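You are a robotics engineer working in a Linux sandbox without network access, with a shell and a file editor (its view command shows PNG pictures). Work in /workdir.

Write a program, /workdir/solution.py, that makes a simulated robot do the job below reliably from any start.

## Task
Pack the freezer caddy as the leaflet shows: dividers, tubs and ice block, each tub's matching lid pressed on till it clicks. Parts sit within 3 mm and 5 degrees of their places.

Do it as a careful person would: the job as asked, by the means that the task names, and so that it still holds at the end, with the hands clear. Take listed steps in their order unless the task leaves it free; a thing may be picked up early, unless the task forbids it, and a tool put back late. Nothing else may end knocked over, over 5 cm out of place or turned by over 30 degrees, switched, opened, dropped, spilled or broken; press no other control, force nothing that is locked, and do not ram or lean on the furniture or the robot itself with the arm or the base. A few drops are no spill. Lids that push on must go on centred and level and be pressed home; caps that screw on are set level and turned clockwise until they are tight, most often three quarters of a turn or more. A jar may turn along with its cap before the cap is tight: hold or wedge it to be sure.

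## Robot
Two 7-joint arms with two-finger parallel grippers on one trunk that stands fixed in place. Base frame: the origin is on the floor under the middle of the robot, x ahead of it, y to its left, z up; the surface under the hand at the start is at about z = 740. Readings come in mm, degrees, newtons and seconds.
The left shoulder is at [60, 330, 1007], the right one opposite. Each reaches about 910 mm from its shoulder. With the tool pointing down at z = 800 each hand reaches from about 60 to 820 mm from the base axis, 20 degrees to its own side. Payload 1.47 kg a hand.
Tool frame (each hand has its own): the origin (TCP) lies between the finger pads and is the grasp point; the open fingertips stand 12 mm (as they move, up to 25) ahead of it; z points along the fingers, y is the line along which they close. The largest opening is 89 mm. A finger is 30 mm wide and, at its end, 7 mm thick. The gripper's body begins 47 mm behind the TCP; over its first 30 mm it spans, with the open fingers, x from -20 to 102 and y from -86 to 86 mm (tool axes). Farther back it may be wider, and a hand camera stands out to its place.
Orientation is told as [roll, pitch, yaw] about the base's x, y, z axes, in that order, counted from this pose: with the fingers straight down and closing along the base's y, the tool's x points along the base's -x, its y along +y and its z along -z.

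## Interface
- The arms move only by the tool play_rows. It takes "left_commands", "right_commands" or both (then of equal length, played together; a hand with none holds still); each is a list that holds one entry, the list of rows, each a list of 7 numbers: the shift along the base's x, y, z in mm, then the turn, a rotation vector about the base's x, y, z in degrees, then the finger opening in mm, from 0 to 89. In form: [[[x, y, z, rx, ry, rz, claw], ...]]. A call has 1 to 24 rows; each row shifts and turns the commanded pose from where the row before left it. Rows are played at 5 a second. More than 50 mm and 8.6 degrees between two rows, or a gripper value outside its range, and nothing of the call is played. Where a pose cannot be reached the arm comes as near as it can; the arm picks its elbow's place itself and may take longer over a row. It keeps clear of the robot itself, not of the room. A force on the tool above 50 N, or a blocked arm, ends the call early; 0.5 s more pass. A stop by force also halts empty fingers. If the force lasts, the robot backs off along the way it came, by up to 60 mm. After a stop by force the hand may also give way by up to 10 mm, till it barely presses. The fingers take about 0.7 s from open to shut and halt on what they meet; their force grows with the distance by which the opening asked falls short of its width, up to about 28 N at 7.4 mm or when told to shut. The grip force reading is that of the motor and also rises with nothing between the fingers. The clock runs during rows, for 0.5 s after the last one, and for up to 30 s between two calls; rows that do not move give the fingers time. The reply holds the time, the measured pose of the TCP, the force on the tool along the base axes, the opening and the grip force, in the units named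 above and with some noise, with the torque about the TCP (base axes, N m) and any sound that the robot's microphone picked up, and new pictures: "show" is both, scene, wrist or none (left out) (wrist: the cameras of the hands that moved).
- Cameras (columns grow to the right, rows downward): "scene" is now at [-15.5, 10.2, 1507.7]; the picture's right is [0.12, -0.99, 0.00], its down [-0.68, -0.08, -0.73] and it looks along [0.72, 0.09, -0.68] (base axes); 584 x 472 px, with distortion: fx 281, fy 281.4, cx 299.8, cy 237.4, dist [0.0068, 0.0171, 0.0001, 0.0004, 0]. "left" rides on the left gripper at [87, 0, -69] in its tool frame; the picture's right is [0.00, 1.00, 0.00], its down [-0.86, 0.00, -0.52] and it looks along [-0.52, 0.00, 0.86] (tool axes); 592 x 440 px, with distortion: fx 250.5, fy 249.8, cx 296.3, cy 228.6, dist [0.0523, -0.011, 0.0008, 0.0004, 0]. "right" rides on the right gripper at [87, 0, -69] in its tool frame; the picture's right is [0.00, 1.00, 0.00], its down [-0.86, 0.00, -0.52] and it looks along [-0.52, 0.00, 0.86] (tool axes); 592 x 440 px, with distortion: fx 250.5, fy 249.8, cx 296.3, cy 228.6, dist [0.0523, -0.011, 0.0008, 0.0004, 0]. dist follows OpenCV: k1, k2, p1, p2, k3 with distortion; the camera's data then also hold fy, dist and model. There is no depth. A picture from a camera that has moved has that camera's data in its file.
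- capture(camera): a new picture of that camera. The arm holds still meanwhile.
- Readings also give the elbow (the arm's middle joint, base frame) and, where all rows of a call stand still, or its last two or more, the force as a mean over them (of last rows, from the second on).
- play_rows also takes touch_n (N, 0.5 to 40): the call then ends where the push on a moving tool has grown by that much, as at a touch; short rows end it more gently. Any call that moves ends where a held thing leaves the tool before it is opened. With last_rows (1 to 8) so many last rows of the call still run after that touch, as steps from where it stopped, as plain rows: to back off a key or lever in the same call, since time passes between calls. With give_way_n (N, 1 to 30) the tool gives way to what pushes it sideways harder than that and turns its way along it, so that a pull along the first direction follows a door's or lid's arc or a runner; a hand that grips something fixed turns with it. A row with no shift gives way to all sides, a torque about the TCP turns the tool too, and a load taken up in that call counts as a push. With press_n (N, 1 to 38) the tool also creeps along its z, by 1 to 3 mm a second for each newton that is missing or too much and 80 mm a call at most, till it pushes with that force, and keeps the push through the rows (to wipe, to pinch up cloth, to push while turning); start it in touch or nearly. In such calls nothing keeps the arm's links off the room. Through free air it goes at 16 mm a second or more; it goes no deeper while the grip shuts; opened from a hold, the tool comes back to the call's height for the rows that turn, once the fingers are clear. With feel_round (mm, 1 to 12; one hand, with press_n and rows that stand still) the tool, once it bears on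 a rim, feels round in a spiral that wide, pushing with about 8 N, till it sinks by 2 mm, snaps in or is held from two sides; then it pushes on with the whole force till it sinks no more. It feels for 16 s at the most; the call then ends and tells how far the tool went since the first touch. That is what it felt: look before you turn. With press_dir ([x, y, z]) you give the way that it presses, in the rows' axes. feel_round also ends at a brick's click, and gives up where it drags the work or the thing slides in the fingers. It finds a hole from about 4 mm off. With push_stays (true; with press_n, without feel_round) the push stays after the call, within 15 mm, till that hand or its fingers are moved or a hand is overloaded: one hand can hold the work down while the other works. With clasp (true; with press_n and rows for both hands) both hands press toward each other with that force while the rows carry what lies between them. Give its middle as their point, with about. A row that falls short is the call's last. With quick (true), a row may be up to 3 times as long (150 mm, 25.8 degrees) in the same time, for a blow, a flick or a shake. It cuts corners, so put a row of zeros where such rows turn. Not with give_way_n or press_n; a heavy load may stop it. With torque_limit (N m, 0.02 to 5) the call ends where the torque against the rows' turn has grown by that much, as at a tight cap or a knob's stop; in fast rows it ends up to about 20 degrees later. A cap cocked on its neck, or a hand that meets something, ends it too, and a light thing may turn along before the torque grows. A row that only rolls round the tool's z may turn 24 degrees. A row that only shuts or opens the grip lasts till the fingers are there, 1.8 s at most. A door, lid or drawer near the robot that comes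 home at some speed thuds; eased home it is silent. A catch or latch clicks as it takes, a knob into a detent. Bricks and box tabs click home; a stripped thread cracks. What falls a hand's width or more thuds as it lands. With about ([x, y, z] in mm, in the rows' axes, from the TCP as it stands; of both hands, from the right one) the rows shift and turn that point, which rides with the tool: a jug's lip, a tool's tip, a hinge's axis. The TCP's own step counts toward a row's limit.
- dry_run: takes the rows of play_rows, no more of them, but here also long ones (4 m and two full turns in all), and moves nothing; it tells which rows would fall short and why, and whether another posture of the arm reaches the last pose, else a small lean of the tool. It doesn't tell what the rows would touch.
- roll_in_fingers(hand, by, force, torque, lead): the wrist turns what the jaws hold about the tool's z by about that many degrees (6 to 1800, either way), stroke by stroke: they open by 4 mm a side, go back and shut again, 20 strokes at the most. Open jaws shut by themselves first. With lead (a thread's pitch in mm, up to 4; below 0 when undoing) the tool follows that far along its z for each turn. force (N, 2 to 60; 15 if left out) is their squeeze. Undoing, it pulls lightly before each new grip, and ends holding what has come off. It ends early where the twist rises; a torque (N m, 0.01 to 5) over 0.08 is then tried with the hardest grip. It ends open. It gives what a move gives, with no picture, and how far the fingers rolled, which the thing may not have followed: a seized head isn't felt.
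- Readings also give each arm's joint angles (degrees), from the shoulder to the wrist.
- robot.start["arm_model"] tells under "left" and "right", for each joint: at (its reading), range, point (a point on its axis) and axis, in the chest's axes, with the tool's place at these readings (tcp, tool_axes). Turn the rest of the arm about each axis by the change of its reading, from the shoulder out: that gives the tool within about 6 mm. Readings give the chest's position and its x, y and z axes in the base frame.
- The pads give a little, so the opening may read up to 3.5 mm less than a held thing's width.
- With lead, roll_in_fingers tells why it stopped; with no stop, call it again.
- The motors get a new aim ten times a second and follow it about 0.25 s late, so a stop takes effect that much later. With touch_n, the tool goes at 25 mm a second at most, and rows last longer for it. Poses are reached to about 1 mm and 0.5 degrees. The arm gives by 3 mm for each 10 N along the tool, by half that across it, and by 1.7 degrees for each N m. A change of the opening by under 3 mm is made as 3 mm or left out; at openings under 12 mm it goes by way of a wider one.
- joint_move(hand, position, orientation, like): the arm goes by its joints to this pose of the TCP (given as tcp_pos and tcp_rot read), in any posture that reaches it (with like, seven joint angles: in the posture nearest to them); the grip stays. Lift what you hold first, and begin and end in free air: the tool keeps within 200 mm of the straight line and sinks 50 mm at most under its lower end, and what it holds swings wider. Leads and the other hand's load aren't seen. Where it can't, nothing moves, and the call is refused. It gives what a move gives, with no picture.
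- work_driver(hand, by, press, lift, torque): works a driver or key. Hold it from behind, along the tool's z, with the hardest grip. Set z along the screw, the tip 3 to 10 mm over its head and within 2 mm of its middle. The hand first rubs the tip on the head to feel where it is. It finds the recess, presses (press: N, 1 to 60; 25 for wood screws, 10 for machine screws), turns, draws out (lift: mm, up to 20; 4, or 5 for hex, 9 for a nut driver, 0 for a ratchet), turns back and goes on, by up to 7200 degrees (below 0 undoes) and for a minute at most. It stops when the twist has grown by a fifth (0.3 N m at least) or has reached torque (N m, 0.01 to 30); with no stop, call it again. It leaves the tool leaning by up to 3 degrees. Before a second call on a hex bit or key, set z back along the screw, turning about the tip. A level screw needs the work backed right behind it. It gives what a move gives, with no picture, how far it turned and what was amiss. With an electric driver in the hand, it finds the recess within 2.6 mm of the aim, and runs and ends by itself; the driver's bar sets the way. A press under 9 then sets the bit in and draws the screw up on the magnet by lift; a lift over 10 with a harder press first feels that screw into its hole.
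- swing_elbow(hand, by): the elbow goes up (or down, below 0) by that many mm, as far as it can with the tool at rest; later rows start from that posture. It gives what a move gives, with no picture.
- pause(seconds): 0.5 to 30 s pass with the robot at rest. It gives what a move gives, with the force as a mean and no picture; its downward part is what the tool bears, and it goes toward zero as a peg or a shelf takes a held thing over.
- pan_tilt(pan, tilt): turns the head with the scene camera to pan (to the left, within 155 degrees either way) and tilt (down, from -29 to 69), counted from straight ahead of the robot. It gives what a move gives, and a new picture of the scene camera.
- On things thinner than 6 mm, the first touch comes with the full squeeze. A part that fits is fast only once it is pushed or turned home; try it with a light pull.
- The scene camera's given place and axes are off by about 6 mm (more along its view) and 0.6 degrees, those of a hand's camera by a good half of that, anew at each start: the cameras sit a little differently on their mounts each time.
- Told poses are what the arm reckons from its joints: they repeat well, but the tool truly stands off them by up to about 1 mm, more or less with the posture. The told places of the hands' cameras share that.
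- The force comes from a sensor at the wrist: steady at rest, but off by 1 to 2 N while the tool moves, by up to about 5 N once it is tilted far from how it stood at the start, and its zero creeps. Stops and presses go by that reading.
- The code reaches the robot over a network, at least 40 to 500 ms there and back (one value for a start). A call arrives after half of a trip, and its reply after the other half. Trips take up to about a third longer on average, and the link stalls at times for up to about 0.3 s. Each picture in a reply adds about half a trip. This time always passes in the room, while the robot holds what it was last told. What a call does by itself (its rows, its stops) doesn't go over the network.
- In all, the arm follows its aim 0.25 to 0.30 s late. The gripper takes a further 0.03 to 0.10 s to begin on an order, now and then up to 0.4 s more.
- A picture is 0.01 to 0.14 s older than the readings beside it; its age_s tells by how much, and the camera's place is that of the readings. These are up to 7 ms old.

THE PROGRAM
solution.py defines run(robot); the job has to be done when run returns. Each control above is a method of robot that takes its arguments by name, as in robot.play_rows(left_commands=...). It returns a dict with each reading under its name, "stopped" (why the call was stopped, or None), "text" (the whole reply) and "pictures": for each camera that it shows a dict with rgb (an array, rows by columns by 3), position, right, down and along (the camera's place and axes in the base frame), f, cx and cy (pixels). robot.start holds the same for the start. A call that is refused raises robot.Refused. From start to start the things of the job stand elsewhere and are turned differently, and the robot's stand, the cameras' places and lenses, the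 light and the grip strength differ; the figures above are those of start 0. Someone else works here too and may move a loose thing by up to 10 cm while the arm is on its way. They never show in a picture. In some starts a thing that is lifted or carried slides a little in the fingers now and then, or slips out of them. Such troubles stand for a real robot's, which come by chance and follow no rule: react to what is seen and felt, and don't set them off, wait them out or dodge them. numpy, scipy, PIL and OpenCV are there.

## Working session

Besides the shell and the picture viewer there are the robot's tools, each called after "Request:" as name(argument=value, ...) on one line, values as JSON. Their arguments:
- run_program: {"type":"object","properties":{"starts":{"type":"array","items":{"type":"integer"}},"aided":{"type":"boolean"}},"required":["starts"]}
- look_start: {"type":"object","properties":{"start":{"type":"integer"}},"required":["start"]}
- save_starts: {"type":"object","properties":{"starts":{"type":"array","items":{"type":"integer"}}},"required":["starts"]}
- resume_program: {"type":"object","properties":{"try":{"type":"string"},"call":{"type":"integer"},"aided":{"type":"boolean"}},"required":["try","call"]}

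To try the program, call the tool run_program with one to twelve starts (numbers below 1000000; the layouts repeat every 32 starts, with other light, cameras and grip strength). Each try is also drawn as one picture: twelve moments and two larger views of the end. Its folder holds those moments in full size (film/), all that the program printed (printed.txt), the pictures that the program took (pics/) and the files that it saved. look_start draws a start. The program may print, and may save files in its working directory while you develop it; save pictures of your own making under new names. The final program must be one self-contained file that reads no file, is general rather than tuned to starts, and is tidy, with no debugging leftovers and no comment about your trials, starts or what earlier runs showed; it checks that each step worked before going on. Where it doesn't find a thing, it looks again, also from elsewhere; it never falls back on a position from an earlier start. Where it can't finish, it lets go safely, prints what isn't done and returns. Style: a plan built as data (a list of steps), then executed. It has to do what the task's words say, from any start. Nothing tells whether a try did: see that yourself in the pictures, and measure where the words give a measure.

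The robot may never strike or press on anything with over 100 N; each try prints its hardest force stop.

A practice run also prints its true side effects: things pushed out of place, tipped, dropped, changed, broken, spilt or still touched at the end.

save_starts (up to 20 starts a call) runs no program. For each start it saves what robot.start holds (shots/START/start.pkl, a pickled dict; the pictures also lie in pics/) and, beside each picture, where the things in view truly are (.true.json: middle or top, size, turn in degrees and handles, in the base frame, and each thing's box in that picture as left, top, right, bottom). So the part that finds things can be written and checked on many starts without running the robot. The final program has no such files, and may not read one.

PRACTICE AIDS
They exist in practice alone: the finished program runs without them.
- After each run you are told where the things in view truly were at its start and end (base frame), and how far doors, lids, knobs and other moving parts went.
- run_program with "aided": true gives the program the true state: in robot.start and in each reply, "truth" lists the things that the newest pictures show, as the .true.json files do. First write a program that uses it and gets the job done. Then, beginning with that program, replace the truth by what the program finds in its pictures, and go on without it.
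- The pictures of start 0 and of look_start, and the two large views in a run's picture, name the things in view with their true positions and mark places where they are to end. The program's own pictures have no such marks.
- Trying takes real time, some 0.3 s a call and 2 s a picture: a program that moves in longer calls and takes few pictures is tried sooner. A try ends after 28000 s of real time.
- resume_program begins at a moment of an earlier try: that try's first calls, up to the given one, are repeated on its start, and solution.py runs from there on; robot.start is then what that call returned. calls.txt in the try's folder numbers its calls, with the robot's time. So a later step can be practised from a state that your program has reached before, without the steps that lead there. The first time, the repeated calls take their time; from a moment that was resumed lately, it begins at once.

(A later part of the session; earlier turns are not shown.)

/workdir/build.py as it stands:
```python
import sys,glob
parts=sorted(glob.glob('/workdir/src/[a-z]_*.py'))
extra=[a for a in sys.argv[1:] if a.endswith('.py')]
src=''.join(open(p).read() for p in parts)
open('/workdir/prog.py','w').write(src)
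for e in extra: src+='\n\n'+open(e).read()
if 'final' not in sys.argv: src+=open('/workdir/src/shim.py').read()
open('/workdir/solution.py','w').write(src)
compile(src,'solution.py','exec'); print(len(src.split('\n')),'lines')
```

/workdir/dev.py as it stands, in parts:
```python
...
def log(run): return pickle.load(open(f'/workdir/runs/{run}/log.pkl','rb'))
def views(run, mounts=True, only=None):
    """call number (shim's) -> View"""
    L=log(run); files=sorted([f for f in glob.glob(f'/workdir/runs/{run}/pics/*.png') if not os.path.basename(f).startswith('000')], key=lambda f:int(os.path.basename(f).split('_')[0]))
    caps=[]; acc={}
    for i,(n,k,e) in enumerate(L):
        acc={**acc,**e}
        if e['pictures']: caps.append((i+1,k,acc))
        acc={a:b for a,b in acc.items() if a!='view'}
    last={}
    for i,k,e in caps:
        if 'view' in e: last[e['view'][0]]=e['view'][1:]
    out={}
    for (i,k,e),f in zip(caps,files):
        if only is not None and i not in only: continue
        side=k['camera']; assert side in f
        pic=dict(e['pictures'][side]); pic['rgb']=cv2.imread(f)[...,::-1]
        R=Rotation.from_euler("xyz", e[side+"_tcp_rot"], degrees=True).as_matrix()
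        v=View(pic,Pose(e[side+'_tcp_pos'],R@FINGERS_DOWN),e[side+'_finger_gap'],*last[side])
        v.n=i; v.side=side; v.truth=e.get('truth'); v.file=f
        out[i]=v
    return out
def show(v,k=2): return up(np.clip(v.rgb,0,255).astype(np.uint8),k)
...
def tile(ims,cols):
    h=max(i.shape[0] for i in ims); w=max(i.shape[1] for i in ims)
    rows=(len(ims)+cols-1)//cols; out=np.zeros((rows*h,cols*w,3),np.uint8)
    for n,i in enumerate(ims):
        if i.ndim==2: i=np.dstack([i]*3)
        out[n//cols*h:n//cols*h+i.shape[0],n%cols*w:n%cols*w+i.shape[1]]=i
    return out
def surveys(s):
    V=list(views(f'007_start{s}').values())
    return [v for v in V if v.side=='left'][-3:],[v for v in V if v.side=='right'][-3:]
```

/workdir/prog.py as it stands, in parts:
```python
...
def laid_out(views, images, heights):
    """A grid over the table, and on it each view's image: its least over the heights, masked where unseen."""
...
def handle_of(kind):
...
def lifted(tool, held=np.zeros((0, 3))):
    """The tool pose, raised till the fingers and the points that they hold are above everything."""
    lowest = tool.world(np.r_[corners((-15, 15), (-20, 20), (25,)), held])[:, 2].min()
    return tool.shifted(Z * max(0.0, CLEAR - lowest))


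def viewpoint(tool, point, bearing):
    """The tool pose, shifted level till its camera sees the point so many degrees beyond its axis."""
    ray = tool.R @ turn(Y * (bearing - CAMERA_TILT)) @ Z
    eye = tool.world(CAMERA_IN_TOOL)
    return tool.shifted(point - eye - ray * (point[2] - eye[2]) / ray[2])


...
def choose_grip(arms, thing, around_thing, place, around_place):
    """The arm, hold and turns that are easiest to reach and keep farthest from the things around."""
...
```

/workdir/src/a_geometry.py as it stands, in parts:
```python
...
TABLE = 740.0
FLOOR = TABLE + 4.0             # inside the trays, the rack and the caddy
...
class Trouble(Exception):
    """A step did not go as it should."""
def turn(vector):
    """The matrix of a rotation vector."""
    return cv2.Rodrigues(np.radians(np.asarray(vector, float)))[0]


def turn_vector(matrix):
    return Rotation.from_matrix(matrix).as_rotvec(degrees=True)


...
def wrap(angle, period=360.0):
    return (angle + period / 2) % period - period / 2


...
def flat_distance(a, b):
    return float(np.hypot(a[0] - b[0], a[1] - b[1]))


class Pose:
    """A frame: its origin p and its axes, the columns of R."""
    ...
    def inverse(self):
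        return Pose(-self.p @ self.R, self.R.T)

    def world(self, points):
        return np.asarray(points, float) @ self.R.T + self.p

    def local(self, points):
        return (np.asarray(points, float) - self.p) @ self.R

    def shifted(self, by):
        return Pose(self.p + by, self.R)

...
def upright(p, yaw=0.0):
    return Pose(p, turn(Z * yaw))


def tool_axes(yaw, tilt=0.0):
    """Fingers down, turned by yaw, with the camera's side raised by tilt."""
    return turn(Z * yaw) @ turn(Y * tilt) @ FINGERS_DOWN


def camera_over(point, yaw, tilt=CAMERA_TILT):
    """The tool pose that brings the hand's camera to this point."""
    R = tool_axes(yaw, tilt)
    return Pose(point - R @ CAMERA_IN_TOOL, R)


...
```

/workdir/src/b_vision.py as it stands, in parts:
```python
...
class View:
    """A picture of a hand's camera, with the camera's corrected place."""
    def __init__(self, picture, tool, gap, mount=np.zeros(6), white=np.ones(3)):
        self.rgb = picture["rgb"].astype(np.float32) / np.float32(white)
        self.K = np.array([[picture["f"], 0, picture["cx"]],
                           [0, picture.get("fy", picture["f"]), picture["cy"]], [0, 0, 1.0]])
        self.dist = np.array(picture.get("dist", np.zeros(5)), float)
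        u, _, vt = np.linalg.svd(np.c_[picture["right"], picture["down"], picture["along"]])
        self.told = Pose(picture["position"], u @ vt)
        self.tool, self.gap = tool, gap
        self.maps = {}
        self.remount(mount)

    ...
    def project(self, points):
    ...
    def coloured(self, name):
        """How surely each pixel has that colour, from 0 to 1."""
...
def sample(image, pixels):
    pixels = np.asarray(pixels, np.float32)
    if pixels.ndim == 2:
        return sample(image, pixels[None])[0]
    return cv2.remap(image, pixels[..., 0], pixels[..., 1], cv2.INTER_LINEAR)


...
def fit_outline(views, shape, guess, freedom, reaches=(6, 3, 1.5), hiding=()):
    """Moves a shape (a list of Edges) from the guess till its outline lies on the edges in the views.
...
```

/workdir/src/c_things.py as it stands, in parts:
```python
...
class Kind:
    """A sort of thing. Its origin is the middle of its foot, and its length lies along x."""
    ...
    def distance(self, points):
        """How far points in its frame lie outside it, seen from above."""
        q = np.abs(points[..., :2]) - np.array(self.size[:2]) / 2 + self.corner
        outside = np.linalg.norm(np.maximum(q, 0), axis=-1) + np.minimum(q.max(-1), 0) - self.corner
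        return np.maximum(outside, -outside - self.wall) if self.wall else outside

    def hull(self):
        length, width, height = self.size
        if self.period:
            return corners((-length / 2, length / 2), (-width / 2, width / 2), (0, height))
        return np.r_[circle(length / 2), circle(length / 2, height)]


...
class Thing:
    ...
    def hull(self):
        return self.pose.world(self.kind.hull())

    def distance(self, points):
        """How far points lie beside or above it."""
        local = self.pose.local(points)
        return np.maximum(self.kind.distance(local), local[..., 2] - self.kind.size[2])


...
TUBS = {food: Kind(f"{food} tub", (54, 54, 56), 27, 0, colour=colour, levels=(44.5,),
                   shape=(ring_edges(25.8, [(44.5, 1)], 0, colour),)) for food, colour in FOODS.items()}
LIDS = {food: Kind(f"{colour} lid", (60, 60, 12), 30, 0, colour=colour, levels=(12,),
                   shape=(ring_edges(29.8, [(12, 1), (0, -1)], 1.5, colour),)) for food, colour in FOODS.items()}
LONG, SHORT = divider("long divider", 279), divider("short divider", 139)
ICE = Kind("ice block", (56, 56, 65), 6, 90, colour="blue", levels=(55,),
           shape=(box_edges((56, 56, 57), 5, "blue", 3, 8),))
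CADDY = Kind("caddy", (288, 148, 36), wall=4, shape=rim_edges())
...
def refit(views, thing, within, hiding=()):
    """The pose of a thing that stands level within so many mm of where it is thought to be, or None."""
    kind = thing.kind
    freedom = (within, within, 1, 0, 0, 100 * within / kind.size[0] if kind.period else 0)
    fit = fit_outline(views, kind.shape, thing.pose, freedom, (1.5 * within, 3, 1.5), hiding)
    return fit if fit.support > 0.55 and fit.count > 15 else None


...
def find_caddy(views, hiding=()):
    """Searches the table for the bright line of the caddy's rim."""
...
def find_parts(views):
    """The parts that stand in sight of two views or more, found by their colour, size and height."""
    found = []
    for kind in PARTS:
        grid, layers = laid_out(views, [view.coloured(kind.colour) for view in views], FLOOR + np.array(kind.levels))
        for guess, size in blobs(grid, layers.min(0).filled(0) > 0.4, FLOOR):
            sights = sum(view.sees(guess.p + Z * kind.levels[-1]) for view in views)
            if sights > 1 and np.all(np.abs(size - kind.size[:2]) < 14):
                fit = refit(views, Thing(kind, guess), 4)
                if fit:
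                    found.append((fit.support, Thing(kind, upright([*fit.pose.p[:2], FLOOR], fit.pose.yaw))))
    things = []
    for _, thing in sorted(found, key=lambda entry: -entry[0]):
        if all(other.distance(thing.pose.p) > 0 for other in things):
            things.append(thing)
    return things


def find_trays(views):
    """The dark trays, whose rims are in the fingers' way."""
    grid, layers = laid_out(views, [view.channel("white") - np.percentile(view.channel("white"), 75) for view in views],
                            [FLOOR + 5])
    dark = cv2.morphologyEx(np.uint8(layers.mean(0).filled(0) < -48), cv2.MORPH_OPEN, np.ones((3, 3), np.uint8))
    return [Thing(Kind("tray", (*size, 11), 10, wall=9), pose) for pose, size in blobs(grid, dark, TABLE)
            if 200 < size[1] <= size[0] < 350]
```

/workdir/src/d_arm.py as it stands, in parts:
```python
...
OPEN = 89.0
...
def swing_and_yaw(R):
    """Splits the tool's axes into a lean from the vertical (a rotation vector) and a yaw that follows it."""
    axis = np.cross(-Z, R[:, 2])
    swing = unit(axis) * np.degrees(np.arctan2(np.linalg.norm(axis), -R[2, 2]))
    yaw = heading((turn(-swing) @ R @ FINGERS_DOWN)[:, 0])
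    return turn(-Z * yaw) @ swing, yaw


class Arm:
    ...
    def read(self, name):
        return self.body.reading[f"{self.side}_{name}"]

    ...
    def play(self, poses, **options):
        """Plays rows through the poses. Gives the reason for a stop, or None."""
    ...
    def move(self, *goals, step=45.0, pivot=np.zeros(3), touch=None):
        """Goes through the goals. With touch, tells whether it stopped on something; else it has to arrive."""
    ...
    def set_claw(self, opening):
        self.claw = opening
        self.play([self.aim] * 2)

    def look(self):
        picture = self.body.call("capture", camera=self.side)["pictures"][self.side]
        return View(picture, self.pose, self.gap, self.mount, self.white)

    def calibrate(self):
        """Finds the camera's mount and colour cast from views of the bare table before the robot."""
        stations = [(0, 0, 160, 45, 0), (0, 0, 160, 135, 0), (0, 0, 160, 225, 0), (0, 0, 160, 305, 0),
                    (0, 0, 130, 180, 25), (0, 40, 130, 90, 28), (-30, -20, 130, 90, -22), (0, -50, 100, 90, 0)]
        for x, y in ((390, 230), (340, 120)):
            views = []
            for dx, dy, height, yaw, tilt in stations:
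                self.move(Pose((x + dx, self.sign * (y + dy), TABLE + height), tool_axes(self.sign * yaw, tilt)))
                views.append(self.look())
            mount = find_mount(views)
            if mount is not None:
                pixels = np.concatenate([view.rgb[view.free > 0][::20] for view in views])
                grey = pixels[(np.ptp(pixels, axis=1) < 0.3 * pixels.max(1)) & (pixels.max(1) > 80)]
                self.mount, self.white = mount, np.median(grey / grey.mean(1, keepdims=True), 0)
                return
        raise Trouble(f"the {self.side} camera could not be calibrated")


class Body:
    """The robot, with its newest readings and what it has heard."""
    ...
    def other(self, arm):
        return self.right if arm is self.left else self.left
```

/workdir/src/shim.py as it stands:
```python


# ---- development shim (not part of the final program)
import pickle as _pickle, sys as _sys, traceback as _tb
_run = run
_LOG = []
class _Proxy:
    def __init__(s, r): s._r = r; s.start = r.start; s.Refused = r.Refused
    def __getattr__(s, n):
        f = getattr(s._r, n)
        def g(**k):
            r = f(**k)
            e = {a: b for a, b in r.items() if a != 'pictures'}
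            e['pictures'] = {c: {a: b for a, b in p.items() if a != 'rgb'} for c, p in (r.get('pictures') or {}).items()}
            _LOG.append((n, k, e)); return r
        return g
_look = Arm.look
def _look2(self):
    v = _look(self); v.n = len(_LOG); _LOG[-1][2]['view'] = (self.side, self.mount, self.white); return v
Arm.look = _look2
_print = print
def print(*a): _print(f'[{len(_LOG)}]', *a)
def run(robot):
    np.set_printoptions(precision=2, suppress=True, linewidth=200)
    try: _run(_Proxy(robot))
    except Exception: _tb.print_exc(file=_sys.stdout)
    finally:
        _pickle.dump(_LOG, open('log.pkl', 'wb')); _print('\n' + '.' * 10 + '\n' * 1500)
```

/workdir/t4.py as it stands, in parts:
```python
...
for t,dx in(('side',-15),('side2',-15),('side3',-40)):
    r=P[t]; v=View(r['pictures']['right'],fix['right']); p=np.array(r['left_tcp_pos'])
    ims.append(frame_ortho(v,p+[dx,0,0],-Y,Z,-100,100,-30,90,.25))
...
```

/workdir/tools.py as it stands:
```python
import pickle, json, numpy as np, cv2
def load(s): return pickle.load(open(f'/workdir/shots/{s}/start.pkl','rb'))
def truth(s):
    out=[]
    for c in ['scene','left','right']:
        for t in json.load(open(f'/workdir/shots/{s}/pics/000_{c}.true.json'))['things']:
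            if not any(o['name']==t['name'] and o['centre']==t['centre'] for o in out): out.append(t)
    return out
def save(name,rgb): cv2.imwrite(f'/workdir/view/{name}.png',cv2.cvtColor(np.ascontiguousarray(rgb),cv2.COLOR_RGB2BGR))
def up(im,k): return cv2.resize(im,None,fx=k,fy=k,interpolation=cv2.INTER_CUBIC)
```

```bash
cd /workdir && cat > src/f_packer.py <<'EOF'


# ---------------------------------------------------------------- skills

LID_SEAT = 48.0                 # of a closed lid's lower edge over its tub's foot


@dataclass
class Step:
    """One part and its place in the caddy, whose x runs to the right and whose y runs to the back."""
    skill: str
    kind: Kind
    x: float
    y: float
    yaw: float = 0.0

    @property
    def pose(self):
        return upright((self.x, self.y, FLOOR - TABLE + (LID_SEAT if self.skill == "cap" else 0)), self.yaw)

    def __str__(self):
        return f"the {self.kind.name} at {self.x:.0f}, {self.y:.0f} mm from the caddy's middle"


def leaflet_behind(divider_pose):
    """The leaflet, which leans back behind the rack."""
    foot = Pose((divider_pose.p[0] + 35, divider_pose.p[1], FLOOR), turn(Y * -60) @ turn(Z * 90))
    return Thing(Kind("leaflet", (430, 330, 10)), foot @ Pose((0, -165, -10)))


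class Packer:
    """What is known of the table, and the skills that pack the caddy."""

    def __init__(self, robot):
        self.body = Body(robot)
        self.arms = (self.body.left, self.body.right)
        self.caddy, self.leaflet = None, None
        self.loose, self.trays, self.done = [], [], []

    def park(self, arm):
        home = Pose((370, 430 * arm.sign, 1000), tool_axes(135 * arm.sign))
        if np.linalg.norm(arm.pose.p - home.p) > 10:
            arm.move(lifted(arm.aim).shifted(Z * 20), home)

    def use(self, arm):
        self.park(self.body.other(arm))
        return arm

    def prepare(self):
        for arm in self.arms:
            self.use(arm).calibrate()
        self.survey()

    def survey(self):
        """Looks over the whole table with both hands' cameras."""
        found, caddies, self.trays = [], [], []
        for arm, line in zip(self.arms, ((610, 450, 290, 130, -10), (-450, -290, -130, 30))):
            self.use(arm).claw = 10
            views = []
            for y in line:
                arm.move(camera_over(np.array([600, y, 1090.0]), 180))
                views.append(arm.look())
            found += find_parts(views)
            caddies.append(find_caddy(views))
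            self.trays += find_trays(views)
        caddies = [fit for fit in caddies if fit]
        if not caddies:
            raise Trouble("the caddy was not found")
        pose = max(caddies, key=lambda fit: fit.count * fit.support).pose
        ahead = self.caddy.pose.yaw if self.caddy else -90
        self.caddy = Thing(CADDY, upright([*pose.p[:2], TABLE], ahead + wrap(pose.yaw - ahead, 180)))
        self.loose = []
        for thing in found:
            if all(other.distance(thing.pose.p) > 6 for other in self.loose + self.packed()):
                self.loose.append(thing)
        for thing in self.loose:
            if thing.kind is LONG and not self.leaflet:
                self.leaflet = leaflet_behind(thing.pose)
        print("survey", self.caddy.pose.p, self.caddy.pose.yaw, [(t.kind.name, t.pose.p[:2]) for t in self.loose], len(self.trays))

    def packed(self):
        return [Thing(step.kind, self.caddy.pose @ step.pose) for step in self.done]

    def obstacles(self, but=None):
        things = self.loose + self.packed() + self.trays + [self.caddy, self.leaflet]
        return [thing for thing in things if thing and thing is not but]

    def choose(self, step):
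        """The part for the step that is easiest to get, and the grip for it."""
        place = self.caddy.pose @ step.pose
        around_place = [thing for thing in self.obstacles() if flat_distance(thing.pose.p, place.p) > 1]
        options = [(thing, choose_grip(self.arms, thing, self.obstacles(thing), place, around_place))
                   for thing in self.loose if thing.kind is step.kind]
        if not options:
            raise Trouble(f"no {step.kind.name} was found")
        return min(options, key=lambda option: option[1].cost)

    def take(self, thing, grip):
        """Looks at the thing from close by, grips it and lifts it clear."""
        arm, kind, handle = self.use(grip.arm), thing.kind, handle_of(thing.kind)
        tool = thing.pose @ grip.pick @ grip.hold
        top = np.r_[tool.p[:2] if handle.period else thing.pose.p[:2], thing.pose.p[2] + kind.levels[-1]]
        arm.claw = OPEN
        arm.move(lifted(arm.aim), viewpoint(lifted(tool), top, -8 if handle.period else 18))
        fit = refit([arm.look()], thing, 6)
        if not fit or flat_distance(fit.pose.p, thing.pose.p) > 10:
            raise Trouble(f"the {kind.name} is not where it was")
        print("take", kind.name, arm.side, "cost %.1f" % grip.cost, "at", fit.pose.p, fit.pose.yaw, "moved", fit.pose.p - thing.pose.p, fit.support, fit.count,
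              "tilt", swing_and_yaw(grip.hold.R)[0], "lean", turn_vector(turn(-Z * grip.pick.yaw) @ grip.pick.R))
        thing.pose = upright([*fit.pose.p[:2], thing.pose.p[2]], fit.pose.yaw)
        tool = thing.pose @ grip.pick @ grip.hold
        arm.claw = handle.opening
        arm.move(lifted(tool), tool.shifted(Z * (kind.size[2] - handle.low + 6)))
        if arm.move(tool, step=4, touch=5):
            raise Trouble(f"the fingers met something beside the {kind.name}")
        arm.look()
        arm.set_claw(max(0.0, handle.width - 9))
        print("gripped", arm.gap, arm.read("grasp_force"), arm.force, arm.pose.p - tool.p)
        hold = (thing.pose @ grip.pick).inverse() @ arm.pose
        arm.look()
        arm.move(tool.shifted(Z * 14), step=5)
        arm.move(lifted(tool, grip.hold.local(kind.hull())))
        print("lifted", arm.gap, arm.force, arm.read("torque"))
        if abs(arm.gap - handle.width + 1) > 3.5:
            raise Trouble(f"the {kind.name} is not in the fingers")
        self.loose.remove(thing)

    def bring(self, step, grip):
        """Carries the held thing to its place and looks at the caddy. Gives the tool's pose at the place."""
        arm, kind = grip.arm, step.kind
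        held = grip.hold.local(kind.hull())
        tool = self.caddy.pose @ step.pose @ grip.place @ grip.hold
        top = np.r_[(self.caddy.pose @ step.pose).p[:2], FLOOR + 40]
        if handle_of(kind).period:
            station = lifted(tool, held).shifted(Z * 60)
        else:
            station = viewpoint(lifted(tool, held), top, 18)
        arm.move(station, pivot=held.mean(0))
        view = arm.look()
        fit = refit([view], self.caddy, 4, [arm.pose.world(held)] + [thing.hull() for thing in self.packed()])
        print("caddy", fit and (fit.pose.p, fit.pose.yaw, fit.pose.p - self.caddy.pose.p, fit.support, fit.count, fit.doubt))
        if not fit:
            raise Trouble("the caddy is not where it was")
        self.caddy.pose = upright([*fit.pose.p[:2], TABLE], fit.pose.yaw)
        place = self.caddy.pose @ step.pose
        if step.skill == "cap":
            tub = Thing(TUBS[[f for f in LIDS if LIDS[f] is kind][0]], place.shifted(-Z * LID_SEAT))
            fit = refit([view], tub, 4, [arm.pose.world(held)])
            print("tub", fit and (fit.pose.p - tub.pose.p, fit.support, fit.count))
            if not fit:
                raise Trouble("the tub is not where it was")
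            place = Pose([*fit.pose.p[:2], place.p[2]], place.R)
        return place @ grip.place @ grip.hold

    def leave(self, step, grip, tool):
        arm = grip.arm
        arm.set_claw(handle_of(step.kind).opening)
        arm.move(arm.aim.shifted(Z * 24), step=8)
        arm.claw = OPEN
        place = self.caddy.pose @ step.pose
        arm.move(lifted(tool), viewpoint(lifted(tool).shifted(Z * 50), np.r_[place.p[:2], FLOOR + 40], 10))
        view = arm.look()
        self.done.append(step)
        caddy = refit([view], self.caddy, 4, [thing.hull() for thing in self.packed() if thing.kind not in (LONG, SHORT)])
        fit = fit_outline([view], step.kind.shape, place, (3, 3, 3, 0, 0, 2 * bool(step.kind.period)))
        print("left", caddy and (caddy.pose.p - self.caddy.pose.p, caddy.support, caddy.pose.local(fit.pose.p)), fit.support, fit.count)

    def lower(self, step, grip, tool, start, beyond, touch):
        arm = grip.arm
        arm.move(lifted(tool, grip.hold.local(step.kind.hull())), tool.shifted(Z * start))
        arm.look()
        touched = arm.move(tool.shifted(-Z * beyond), step=2, touch=touch)
        print("lowered", touched, arm.pose.p - tool.p, arm.force, arm.read("torque"), self.body.reading["text"][:300])
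        arm.look()

    def slot(self, step, grip):
        tool = self.bring(step, grip)
        self.lower(step, grip, tool, 41, 3, 5)
        self.leave(step, grip, tool)

    def stand(self, step, grip):
        tool = self.bring(step, grip)
        self.lower(step, grip, tool, 41, 3, 4)
        self.leave(step, grip, tool)

    def cap(self, step, grip):
        arm = grip.arm
        tool = self.bring(step, grip)
        self.lower(step, grip, tool, 15, 4, 4)
        for force in (10, 20, 30):
            arm.play([arm.aim] * 5, press_n=force, press_dir=[0, 0, -1])
            print("pressed", force, arm.pose.p - tool.p, arm.force, self.body.clicks, self.body.reading["text"][:300])
        arm.aim = arm.pose
        self.leave(step, grip, tool)

    def do(self, step):
        thing, grip = self.choose(step)
        self.take(thing, grip)
        getattr(self, step.skill)(step, grip)
EOF
cat > src/g_plan.py <<'EOF'


# ---------------------------------------------------------------- the plan

COLUMNS = (-105.0, -35.0, 35.0, 105.0)
BACK, FRONT = 35.0, -35.0


def row(y, *foods):
    """A row of tubs from left to right, and then their lids."""
    return ([Step("stand", TUBS[food], x, y) for x, food in zip(COLUMNS, foods)]
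            + [Step("cap", LIDS[food], x, y) for x, food in zip(COLUMNS, foods)])


PLAN = [
    Step("slot", LONG, 0, 0),
    Step("slot", SHORT, -70, 0, 90),
    Step("slot", SHORT, 0, 0, 90),
    Step("slot", SHORT, 70, 0, 90),
    *row(BACK, "tomato", "tomato", "tomato", "broth"),
    *row(FRONT, "spinach", "spinach", "broth"),
    Step("stand", ICE, COLUMNS[3], FRONT),
]


def run(robot):
    packer = Packer(robot)
    packer.prepare()
    for step in PLAN:
        print("STEP", step)
        packer.do(step)
    for arm in packer.arms:
        packer.park(arm)
EOF
python3 - <<'EOF'
import re
s=open('/workdir/src/c_things.py').read()
open('/workdir/src/c_things.py','w').write('\n\n'+s.lstrip('\n'))
for f in ('b_vision','d_arm'):
    s=open(f'/workdir/src/{f}.py').read()
    open(f'/workdir/src/{f}.py','w').write('\n\n'+s.strip('\n')+'\n')
s=open('/workdir/src/a_geometry.py').read(); open('/workdir/src/a_geometry.py','w').write(s.strip('\n')+'\n')
EOF
python3 build.py && python3 - <<'EOF'
from dev import *
lf=leaflet_behind(Pose((785,57,744)))
print(lf.hull().round())
EOF
```

```text
1035 lines
[[ 994. -158. 1025.]
 [ 985. -158. 1030.]
 [ 829. -158.  739.]
 [ 820. -158.  744.]
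 [ 994.  272. 1025.]
 [ 985.  272. 1030.]
 [ 829.  272.  739.]
 [ 820.  272.  744.]]
```

Request:
run_program(starts=[0], aided=true)

```text
start 0: the program ran to its end; ended at 100 s after 54 calls; force stops 0; side effects: none; picture: runs/008_start0/film.png
truly, at the start (base frame, mm): freezer caddy middle [584.0, 62.0, 758.0], turned -89.0 degrees; long divider middle [785.0, 57.0, 762.0], turned -84.0 degrees; short divider middle [706.0, 127.0, 762.0], turned -84.0 degrees; short divider middle [721.0, -28.0, 762.0], turned -84.0 degrees; short divider middle [757.0, -25.0, 762.0], turned -84.0 degrees; frozen tomato tub middle [672.0, 365.0, 772.0], turned -90.0 degrees; frozen tomato tub middle [589.0, 456.0, 772.0], turned 0.0 degrees; frozen tomato tub middle [781.0, 257.0, 772.0], turned 4.0 degrees; frozen broth tub middle [579.0, 366.0, 772.0], turned -90.0 degrees; frozen spinach tub middle [671.0, 274.0, 772.0], turned -90.0 degrees; frozen spinach tub middle [768.0, 374.0, 772.0], turned 65.0 degrees; frozen broth tub middle [702.0, 469.0, 772.0], turned -119.0 degrees; ice block middle [566.0, 277.0, 776.0], turned -16.0 degrees; tub lid middle [741.0, -348.0, 750.0], turned -60.0 degrees; tub lid middle [734.0, -178.0, 750.0], turned 27.0 degrees; tub lid middle [745.0, -261.0, 750.0], turned -91.0 degrees
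truly, at the end (base frame, mm): freezer caddy middle [584.0, 62.0, 758.0], turned -89.0 degrees; long divider middle [785.0, 57.0, 762.0], turned -84.0 degrees; short divider middle [706.0, 127.0, 762.0], turned -84.0 degrees; short divider middle [721.0, -28.0, 762.0], turned -84.0 degrees; short divider middle [757.0, -25.0, 762.0], turned -84.0 degrees; frozen tomato tub middle [672.0, 365.0, 772.0], turned -90.0 degrees; frozen tomato tub middle [589.0, 456.0, 772.0], turned 0.0 degrees; frozen tomato tub middle [781.0, 257.0, 772.0], turned 4.0 degrees; frozen broth tub middle [579.0, 366.0, 772.0], turned -90.0 degrees; frozen spinach tub middle [671.0, 274.0, 772.0], turned -90.0 degrees; frozen spinach tub middle [768.0, 374.0, 772.0], turned 65.0 degrees; frozen broth tub middle [702.0, 469.0, 772.0], turned -119.0 degrees; ice block middle [566.0, 277.0, 776.0], turned -16.0 degrees; tub lid middle [741.0, -348.0, 750.0], turned -60.0 degrees; tub lid middle [734.0, -178.0, 750.0], turned 27.0 degrees; tub lid middle [745.0, -261.0, 750.0], turned -91.0 degrees
 divider', array([721.05, -29.26])), ('short divider', array([705.16, 126.07])), ('short divider', array([756.93, -25.63])), ('ice block', array([564.62, 275.22])), ('short divider', array([785.02,  53.24])), ('green lid', array([ 549.98, -355.97])), ('yellow lid', array([ 559.54, -255.42])), ('yellow lid', array([ 650.57, -349.32])), ('red lid', array([ 742.95, -348.  ])), ('red lid', array([ 746.19, -260.75])), ('short divider', array([780.63, 128.63]))] 1
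[54] STEP the long divider at 0, 0 mm from the caddy's middle
Traceback (most recent call last):
  File "solution.py", line 1031, in run
    try: _run(_Proxy(robot))
         ~~~~^^^^^^^^^^^^^^^
  File "solution.py", line 1004, in run
    packer.do(step)
    ~~~~~~~~~^^^^^^
  File "solution.py", line 971, in do
    thing, grip = self.choose(step)
                  ~~~~~~~~~~~^^^^^^
  File "solution.py", line 869, in choose
    raise Trouble(f"no {step.kind.name} was found")
<run_path>.Trouble: no long divider was found

..........
```

```bash
cd /workdir && sed -i 's/class _Proxy:/class _Proxy:/' src/shim.py && cat runs/008_start0/printed.txt | head -3 | cut -c1-1500; python3 - <<'EOF'
from dev import *
V=list(views('008_start0').values())[-9:]
save('a',tile([show(v,1) for v in V],3))
ims=[]
for vs in (V[:5],V[5:]):
    grid,layers=laid_out(vs,[v.coloured('teal') for v in vs],744+np.array(LONG.levels))
    m=np.uint8(255*layers.min(0).filled(0))
    ys,xs=np.nonzero(m>100); cx,cy=int(np.median(xs)),int(np.median(ys))
    ims.append(cv2.resize(m[max(cy-100,0):cy+100,cx-35:cx+35],None,fx=3,fy=3,interpolation=0))
save('b',tile(ims,8))
EOF
```

```text
[54] survey [583.    61.06 740.  ] -88.92060586867547 [('tomato tub', array([588.58, 454.41])), ('tomato tub', array([671.17, 364.1 ])), ('spinach tub', array([670.6 , 273.18])), ('tomato tub', array([780.26, 255.81])), ('broth tub', array([701.83, 467.96])), ('broth tub', array([578.16, 364.49])), ('spinach tub', array([766.89, 372.75])), ('green lid', array([ 593.37, -159.51])), ('red lid', array([ 733.06, -179.4 ])), ('short divider', array([721.05, -29.26])), ('short divider', array([705.16, 126.07])), ('short divider', array([756.93, -25.63])), ('ice block', array([564.62, 275.22])), ('short divider', array([785.02,  53.24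])), ('green lid', array([ 549.98, -355.97])), ('yellow lid', array([ 559.54, -255.42])), ('yellow lid', array([ 650.57, -349.32])), ('red lid', array([ 742.95, -348.  ])), ('red lid', array([ 746.19, -260.75])), ('short divider', array([780.63, 128.63]))] 1
[54] STEP the long divider at 0, 0 mm from the caddy's middle
Traceback (most recent call last):
```

View /workdir/view/a.png

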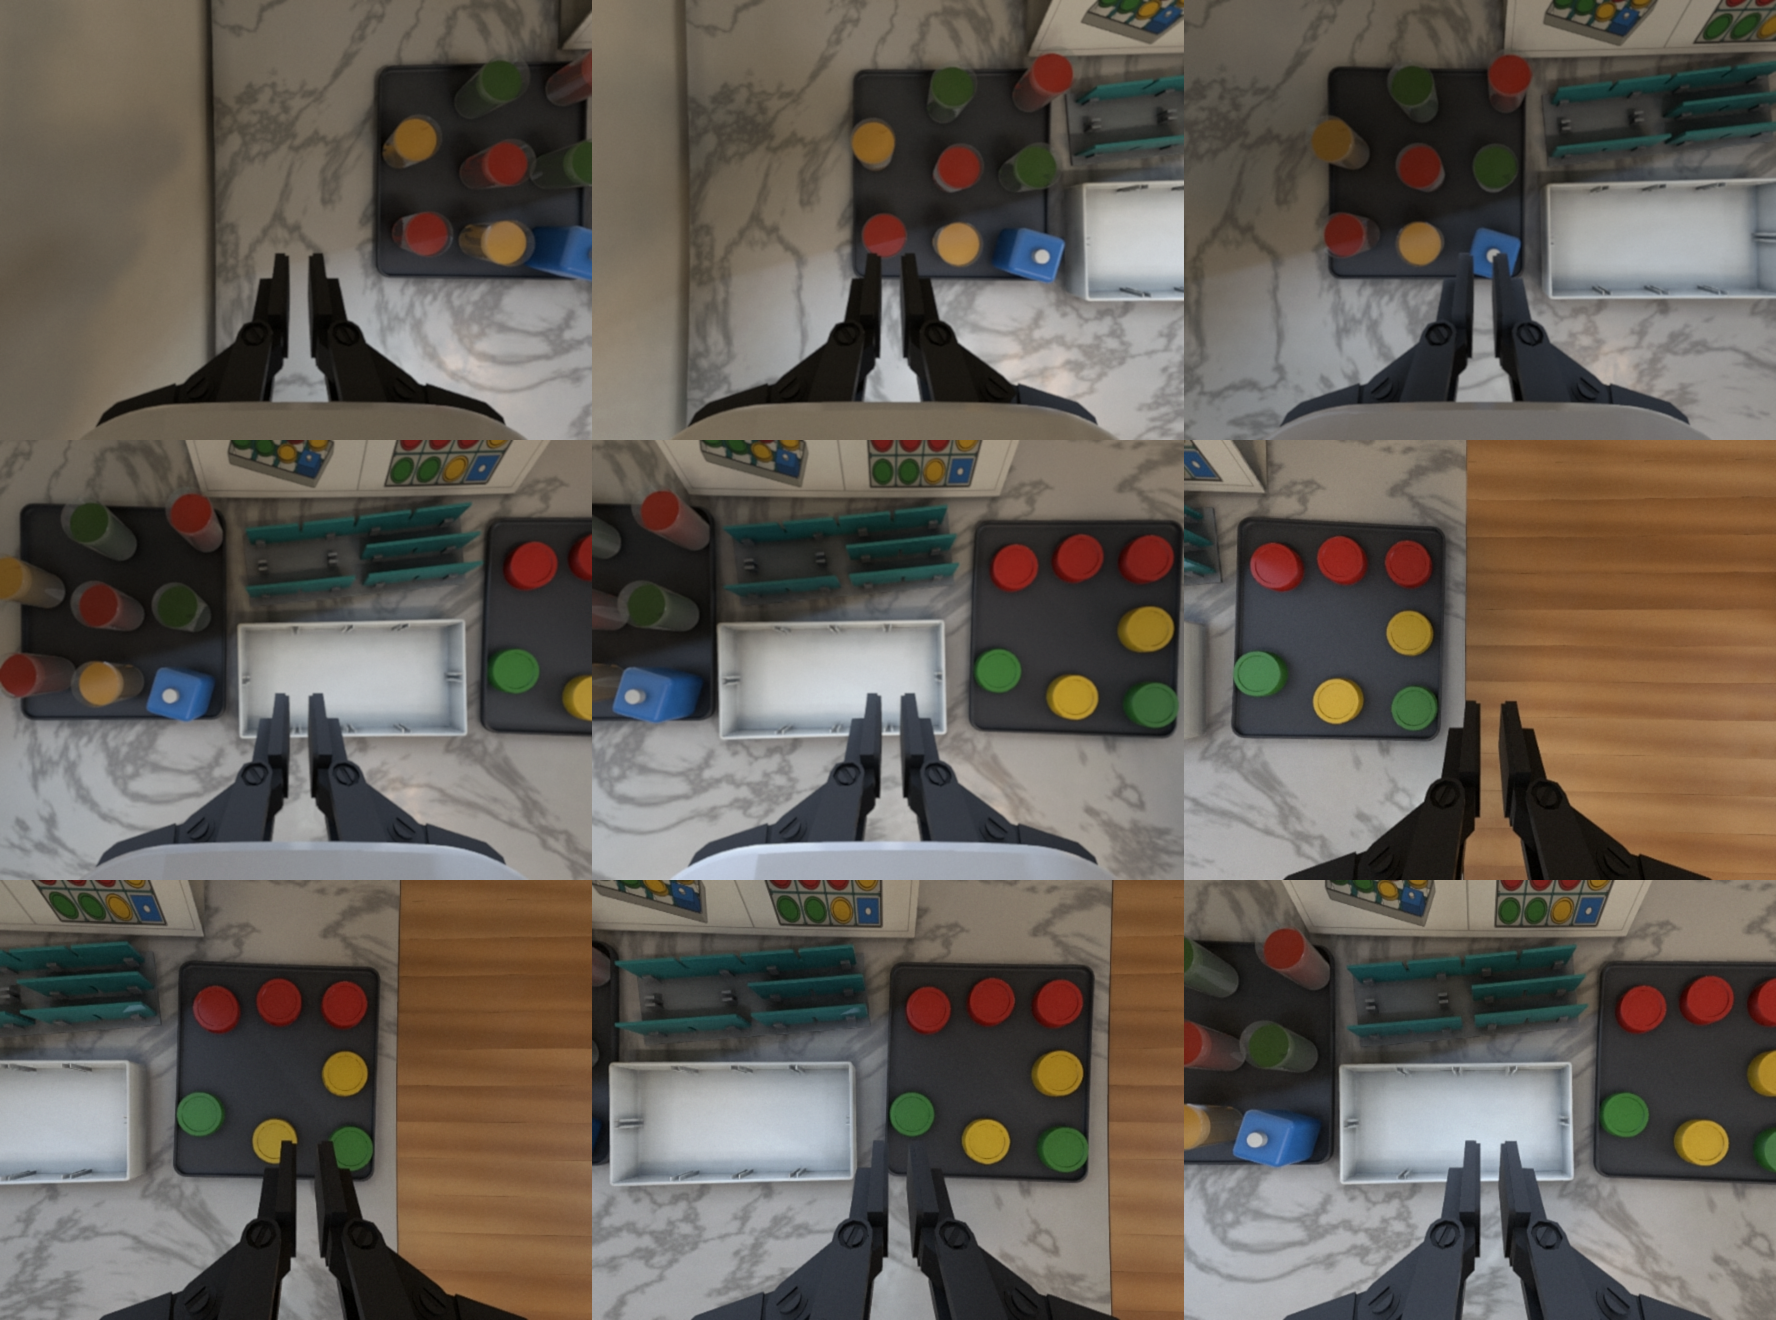

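View /workdir/view/b.png

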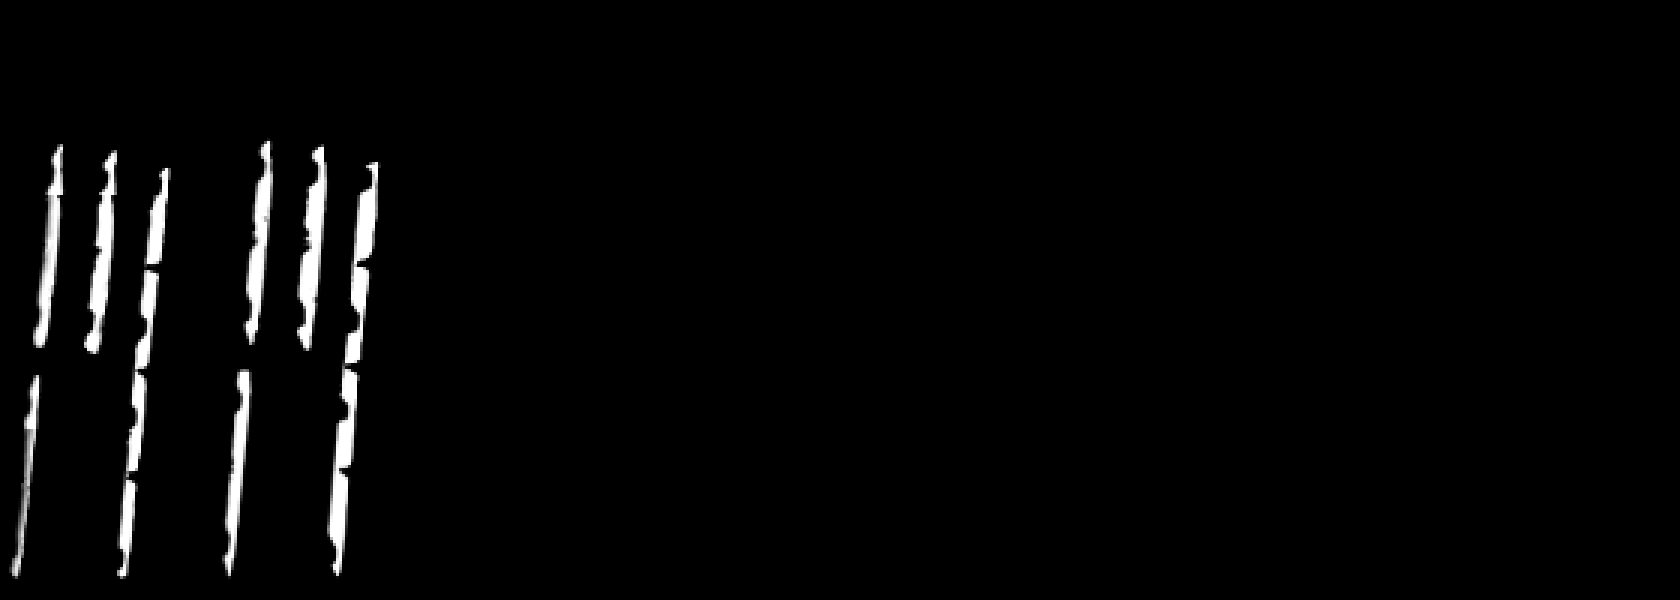

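```bash
cd /workdir && python3 - <<'EOF'
from dev import *
from tools import load,truth
ims=[]
for s in range(32):
    st=load(s); p=st['pictures']['scene']
    v=View.__new__(View); v.rgb=p['rgb']; v.K=np.array([[p["f"],0,p["cx"]],[0,p.get("fy",p["f"]),p["cy"]],[0,0,1.]]); v.dist=np.array(p['dist']); v.camera=Pose(p['position'],np.c_[p['right'],p['down'],p['along']])
    xs,ys=np.meshgrid(np.arange(700,150,-4.),np.arange(1000,300,-4.),indexing='ij')
    im=sample(p['rgb'],v.project(np.dstack([xs,ys,np.full(xs.shape,740)])))
    im=np.ascontiguousarray(im)
    for y in (500,600,700,800): cv2.line(im,(int((1000-y)/4),120),(int((1000-y)/4),137),(255,0,0))
    ymax=max(t['centre'][1] for t in truth(s))
    cv2.putText(im,f'{s} {ymax:.0f}',(2,12),0,.45,(255,255,0))
    ims.append(im)
save('a',tile(ims,8))
EOF
```

```text
(no output)
```

View /workdir/view/a.png

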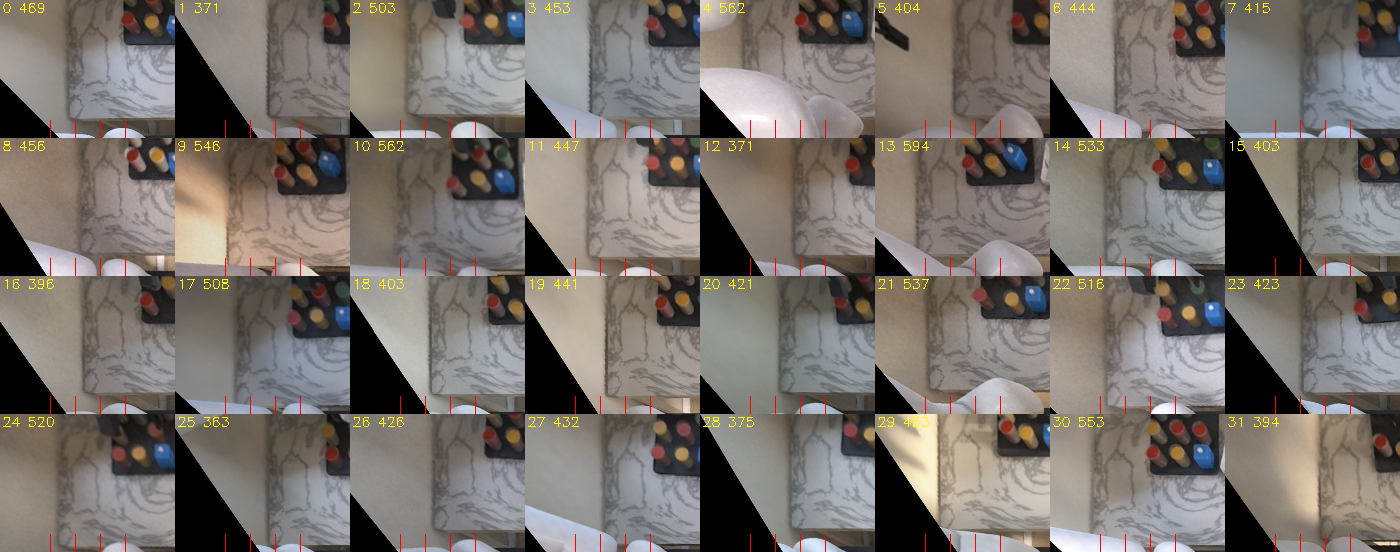

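```bash
cd /workdir && python3 - <<'EOF'
from dev import *
for r in ['008_start0']+[f'007_start{s}' for s in (0,5,8,13,21,24)]:
    L=[e for n,k,e in log(r) if 'left_elbow' in e]
    print(r,[(int(e['left_tcp_pos'][1]),int(e['left_elbow'][1])) for e in L][:19])
s=open('src/c_things.py').read()
s=s.replace('''        grid, layers = laid_out(views, [view.coloured(kind.colour) for view in views], FLOOR + np.array(kind.levels))
''','''        filled = [cv2.morphologyEx(view.coloured(kind.colour), cv2.MORPH_CLOSE, np.ones((5, 5))) for view in views]
        grid, layers = laid_out(views, filled, FLOOR + np.array(kind.levels))
''')
open('src/c_things.py','w').write(s)
s=open('src/f_packer.py').read()
s=s.replace("((610, 450, 290, 130, -10), (-450, -290, -130, 30))","((480, 340, 180, 20), (-420, -280, -120, 40))").replace("430 * arm.sign","380 * arm.sign")
open('src/f_packer.py','w').write(s)
EOF
python3 build.py; python3 - <<'EOF'
from dev import *
V=list(views('008_start0').values())[-9:]
for vs in (V[:5],V[5:]): print(sorted((t.kind.name,*t.pose.p[:2].round().tolist()) for t in find_parts(vs)))
EOF
```

```text
008_start0 [(286, 432), (230, 408), (229, 378), (230, 356), (230, 334), (229, 372), (270, 561), (209, 377), (179, 389), (430, 488), (430, 488), (430, 488), (430, 488), (430, 488), (430, 488), (430, 488), (430, 487), (430, 488), (430, 488)]
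007_start0 [(286, 432), (230, 408), (229, 378), (230, 355), (229, 334), (229, 371), (269, 540), (210, 369), (179, 374), (138, 223), (319, 268), (468, 335), (400, 126), (400, 128), (400, 128), (400, 128), (400, 128), (400, 127), (400, 127)]
007_start5 [(533, 231), (360, 359), (231, 396), (231, 368), (231, 347), (230, 325), (230, 361), (270, 529), (209, 361), (180, 366), (138, 231), (319, 276), (469, 340), (399, 440), (399, 439), (399, 439), (399, 439), (399, 439), (399, 439)]
007_start8 [(232, 446), (229, 455), (229, 410), (229, 379), (230, 356), (230, 396), (270, 570), (209, 386), (180, 407), (139, 450), (319, 507), (469, 536), (399, 463), (399, 464), (399, 464), (399, 464), (399, 464), (399, 464), (399, 464)]
007_start13 [(683, 322), (423, 365), (230, 412), (230, 377), (230, 355), (230, 336), (230, 371), (270, 542), (210, 369), (180, 374), (139, 226), (319, 271), (469, 335), (400, 128), (400, 129), (400, 129), (400, 129), (400, 129), (400, 129)]
007_start21 [(650, 324), (408, 371), (229, 411), (229, 377), (229, 355), (229, 336), (229, 371), (270, 541), (209, 368), (179, 376), (138, 222), (319, 269), (469, 334), (399, 128), (399, 128), (399, 128), (399, 128), (399, 128), (399, 128)]
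007_start24 [(263, 490), (230, 422), (230, 386), (230, 362), (230, 342), (230, 379), (270, 554), (210, 370), (180, 383), (139, 425), (319, 473), (468, 513), (399, 132), (399, 132), (399, 132), (399, 132), (399, 132), (399, 132), (399, 132)]
1036 lines
[('broth tub', 578.0, 364.0), ('broth tub', 702.0, 468.0), ('green lid', 593.0, -160.0), ('ice block', 565.0, 275.0), ('long divider', 785.0, 56.0), ('red lid', 733.0, -179.0), ('short divider', 705.0, 126.0), ('short divider', 721.0, -29.0), ('short divider', 757.0, -26.0), ('spinach tub', 671.0, 273.0), ('spinach tub', 767.0, 373.0), ('tomato tub', 589.0, 454.0), ('tomato tub', 671.0, 364.0), ('tomato tub', 780.0, 256.0)]
[('green lid', 550.0, -356.0), ('green lid', 596.0, -156.0), ('long divider', 787.0, 57.0), ('red lid', 736.0, -177.0), ('red lid', 743.0, -348.0), ('red lid', 746.0, -261.0), ('short divider', 708.0, 128.0), ('short divider', 724.0, -27.0), ('short divider', 760.0, -24.0), ('yellow lid', 560.0, -255.0), ('yellow lid', 651.0, -349.0)]
```

```bash
cd /workdir && python3 - <<'EOF'
s=open('src/d_arm.py').read()
a=s.index("        stations = [(0, 0, 160, 45, 0)"); b=s.index("            views = []\n")
s=s[:a]+'''        stations = [(0, 0, 160, 45, 0), (0, 0, 100, 135, 0), (0, 0, 160, 225, 0), (0, 0, 100, 305, 0),
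                    (0, 0, 100, 225, 0), (0, 0, 130, 180, 25), (0, 0, 160, 135, 0), (-30, 0, 130, 110, -22),
                    (0, -30, 100, 45, 0)]
        for x, y in ((390, 200), (340, 110)):
'''+s[b:]
open('src/d_arm.py','w').write(s)
EOF
python3 build.py
```

```text
1037 lines
```

Request:
run_program(starts=[0], aided=true)

```text
start 0: the program ran to its end; ended at 290 s after 174 calls; force stops 0; side effects: none; picture: runs/009_start0/film.png
truly, at the start (base frame, mm): freezer caddy middle [584.0, 62.0, 758.0], turned -89.0 degrees; long divider middle [785.0, 57.0, 762.0], turned -84.0 degrees; short divider middle [706.0, 127.0, 762.0], turned -84.0 degrees; short divider middle [721.0, -28.0, 762.0], turned -84.0 degrees; short divider middle [757.0, -25.0, 762.0], turned -84.0 degrees; frozen tomato tub middle [672.0, 365.0, 772.0], turned -90.0 degrees; frozen tomato tub middle [589.0, 456.0, 772.0], turned 0.0 degrees; frozen tomato tub middle [781.0, 257.0, 772.0], turned 4.0 degrees; frozen broth tub middle [579.0, 366.0, 772.0], turned -90.0 degrees; frozen spinach tub middle [671.0, 274.0, 772.0], turned -90.0 degrees; frozen spinach tub middle [768.0, 374.0, 772.0], turned 65.0 degrees; frozen broth tub middle [702.0, 469.0, 772.0], turned -119.0 degrees; ice block middle [566.0, 277.0, 776.0], turned -16.0 degrees; tub lid middle [741.0, -348.0, 750.0], turned -60.0 degrees; tub lid middle [734.0, -178.0, 750.0], turned 27.0 degrees; tub lid middle [745.0, -261.0, 750.0], turned -91.0 degrees
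truly, at the end (base frame, mm): freezer caddy middle [580.0, 60.0, 758.0], turned -89.0 degrees; long divider middle [580.0, 59.0, 762.0], turned -89.0 degrees; short divider middle [579.0, 129.0, 762.0], turned 1.0 degrees; short divider middle [581.0, 59.0, 762.0], turned 1.0 degrees; short divider middle [582.0, -11.0, 762.0], turned 1.0 degrees; frozen tomato tub middle [614.0, 164.0, 772.0], turned -112.0 degrees; frozen tomato tub middle [615.0, 94.0, 772.0], turned -54.0 degrees; frozen tomato tub middle [781.0, 257.0, 772.0], turned 4.0 degrees; frozen broth tub middle [579.0, 366.0, 772.0], turned -90.0 degrees; frozen spinach tub middle [671.0, 274.0, 772.0], turned -90.0 degrees; frozen spinach tub middle [768.0, 374.0, 772.0], turned 65.0 degrees; frozen broth tub middle [702.0, 469.0, 772.0], turned -119.0 degrees; ice block middle [566.0, 277.0, 776.0], turned -16.0 degrees; tub lid middle [741.0, -348.0, 750.0], turned -60.0 degrees; tub lid middle [734.0, -178.0, 750.0], turned 27.0 degrees; tub lid middle [745.0, -261.0, 750.0], turned -91.0 degrees
red True [ 0.72 -0.32  0.28] [ 0.6 -0.1  0.5] [0.02, 0.06, 0.0] time: 277.0
left_tcp_pos: [614.6, 94.5, 805.5]
left_tcp_rot: [0.1, 0.2, 141.5]
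left_ft_force: [0.6, -0.1, 0.5]
left_torque: [0.02, 0.06, 0.0]
left_finger_gap: 53.3
left_grasp_force: 27.3
left_joint angles: [53.4, 43.0, -38.4, 93.0, 31.2, 55.0, -34.3]
left_elbow: [222.9, 165.0, 1192.8]
right_tcp_pos:
[171] left (array([-0.01, -0.77, -0.99]), 0.9219219219219219, array([-34.78,  35.  ,   3.57])) 1.0 41
[171] STEP the tomato tub at 35, 35 mm from the caddy's middle
Traceback (most recent call last):
  File "solution.py", line 1033, in run
    try: _run(_Proxy(robot))
         ~~~~^^^^^^^^^^^^^^^
  File "solution.py", line 1006, in run
    packer.do(step)
    ~~~~~~~~~^^^^^^
  File "solution.py", line 974, in do
    self.take(thing, grip)
    ~~~~~~~~~^^^^^^^^^^^^^
  File "solution.py", line 883, in take
    raise Trouble(f"the {kind.name} is not where it was")
<run_path>.Trouble: the tomato tub is not where it was

..........
```

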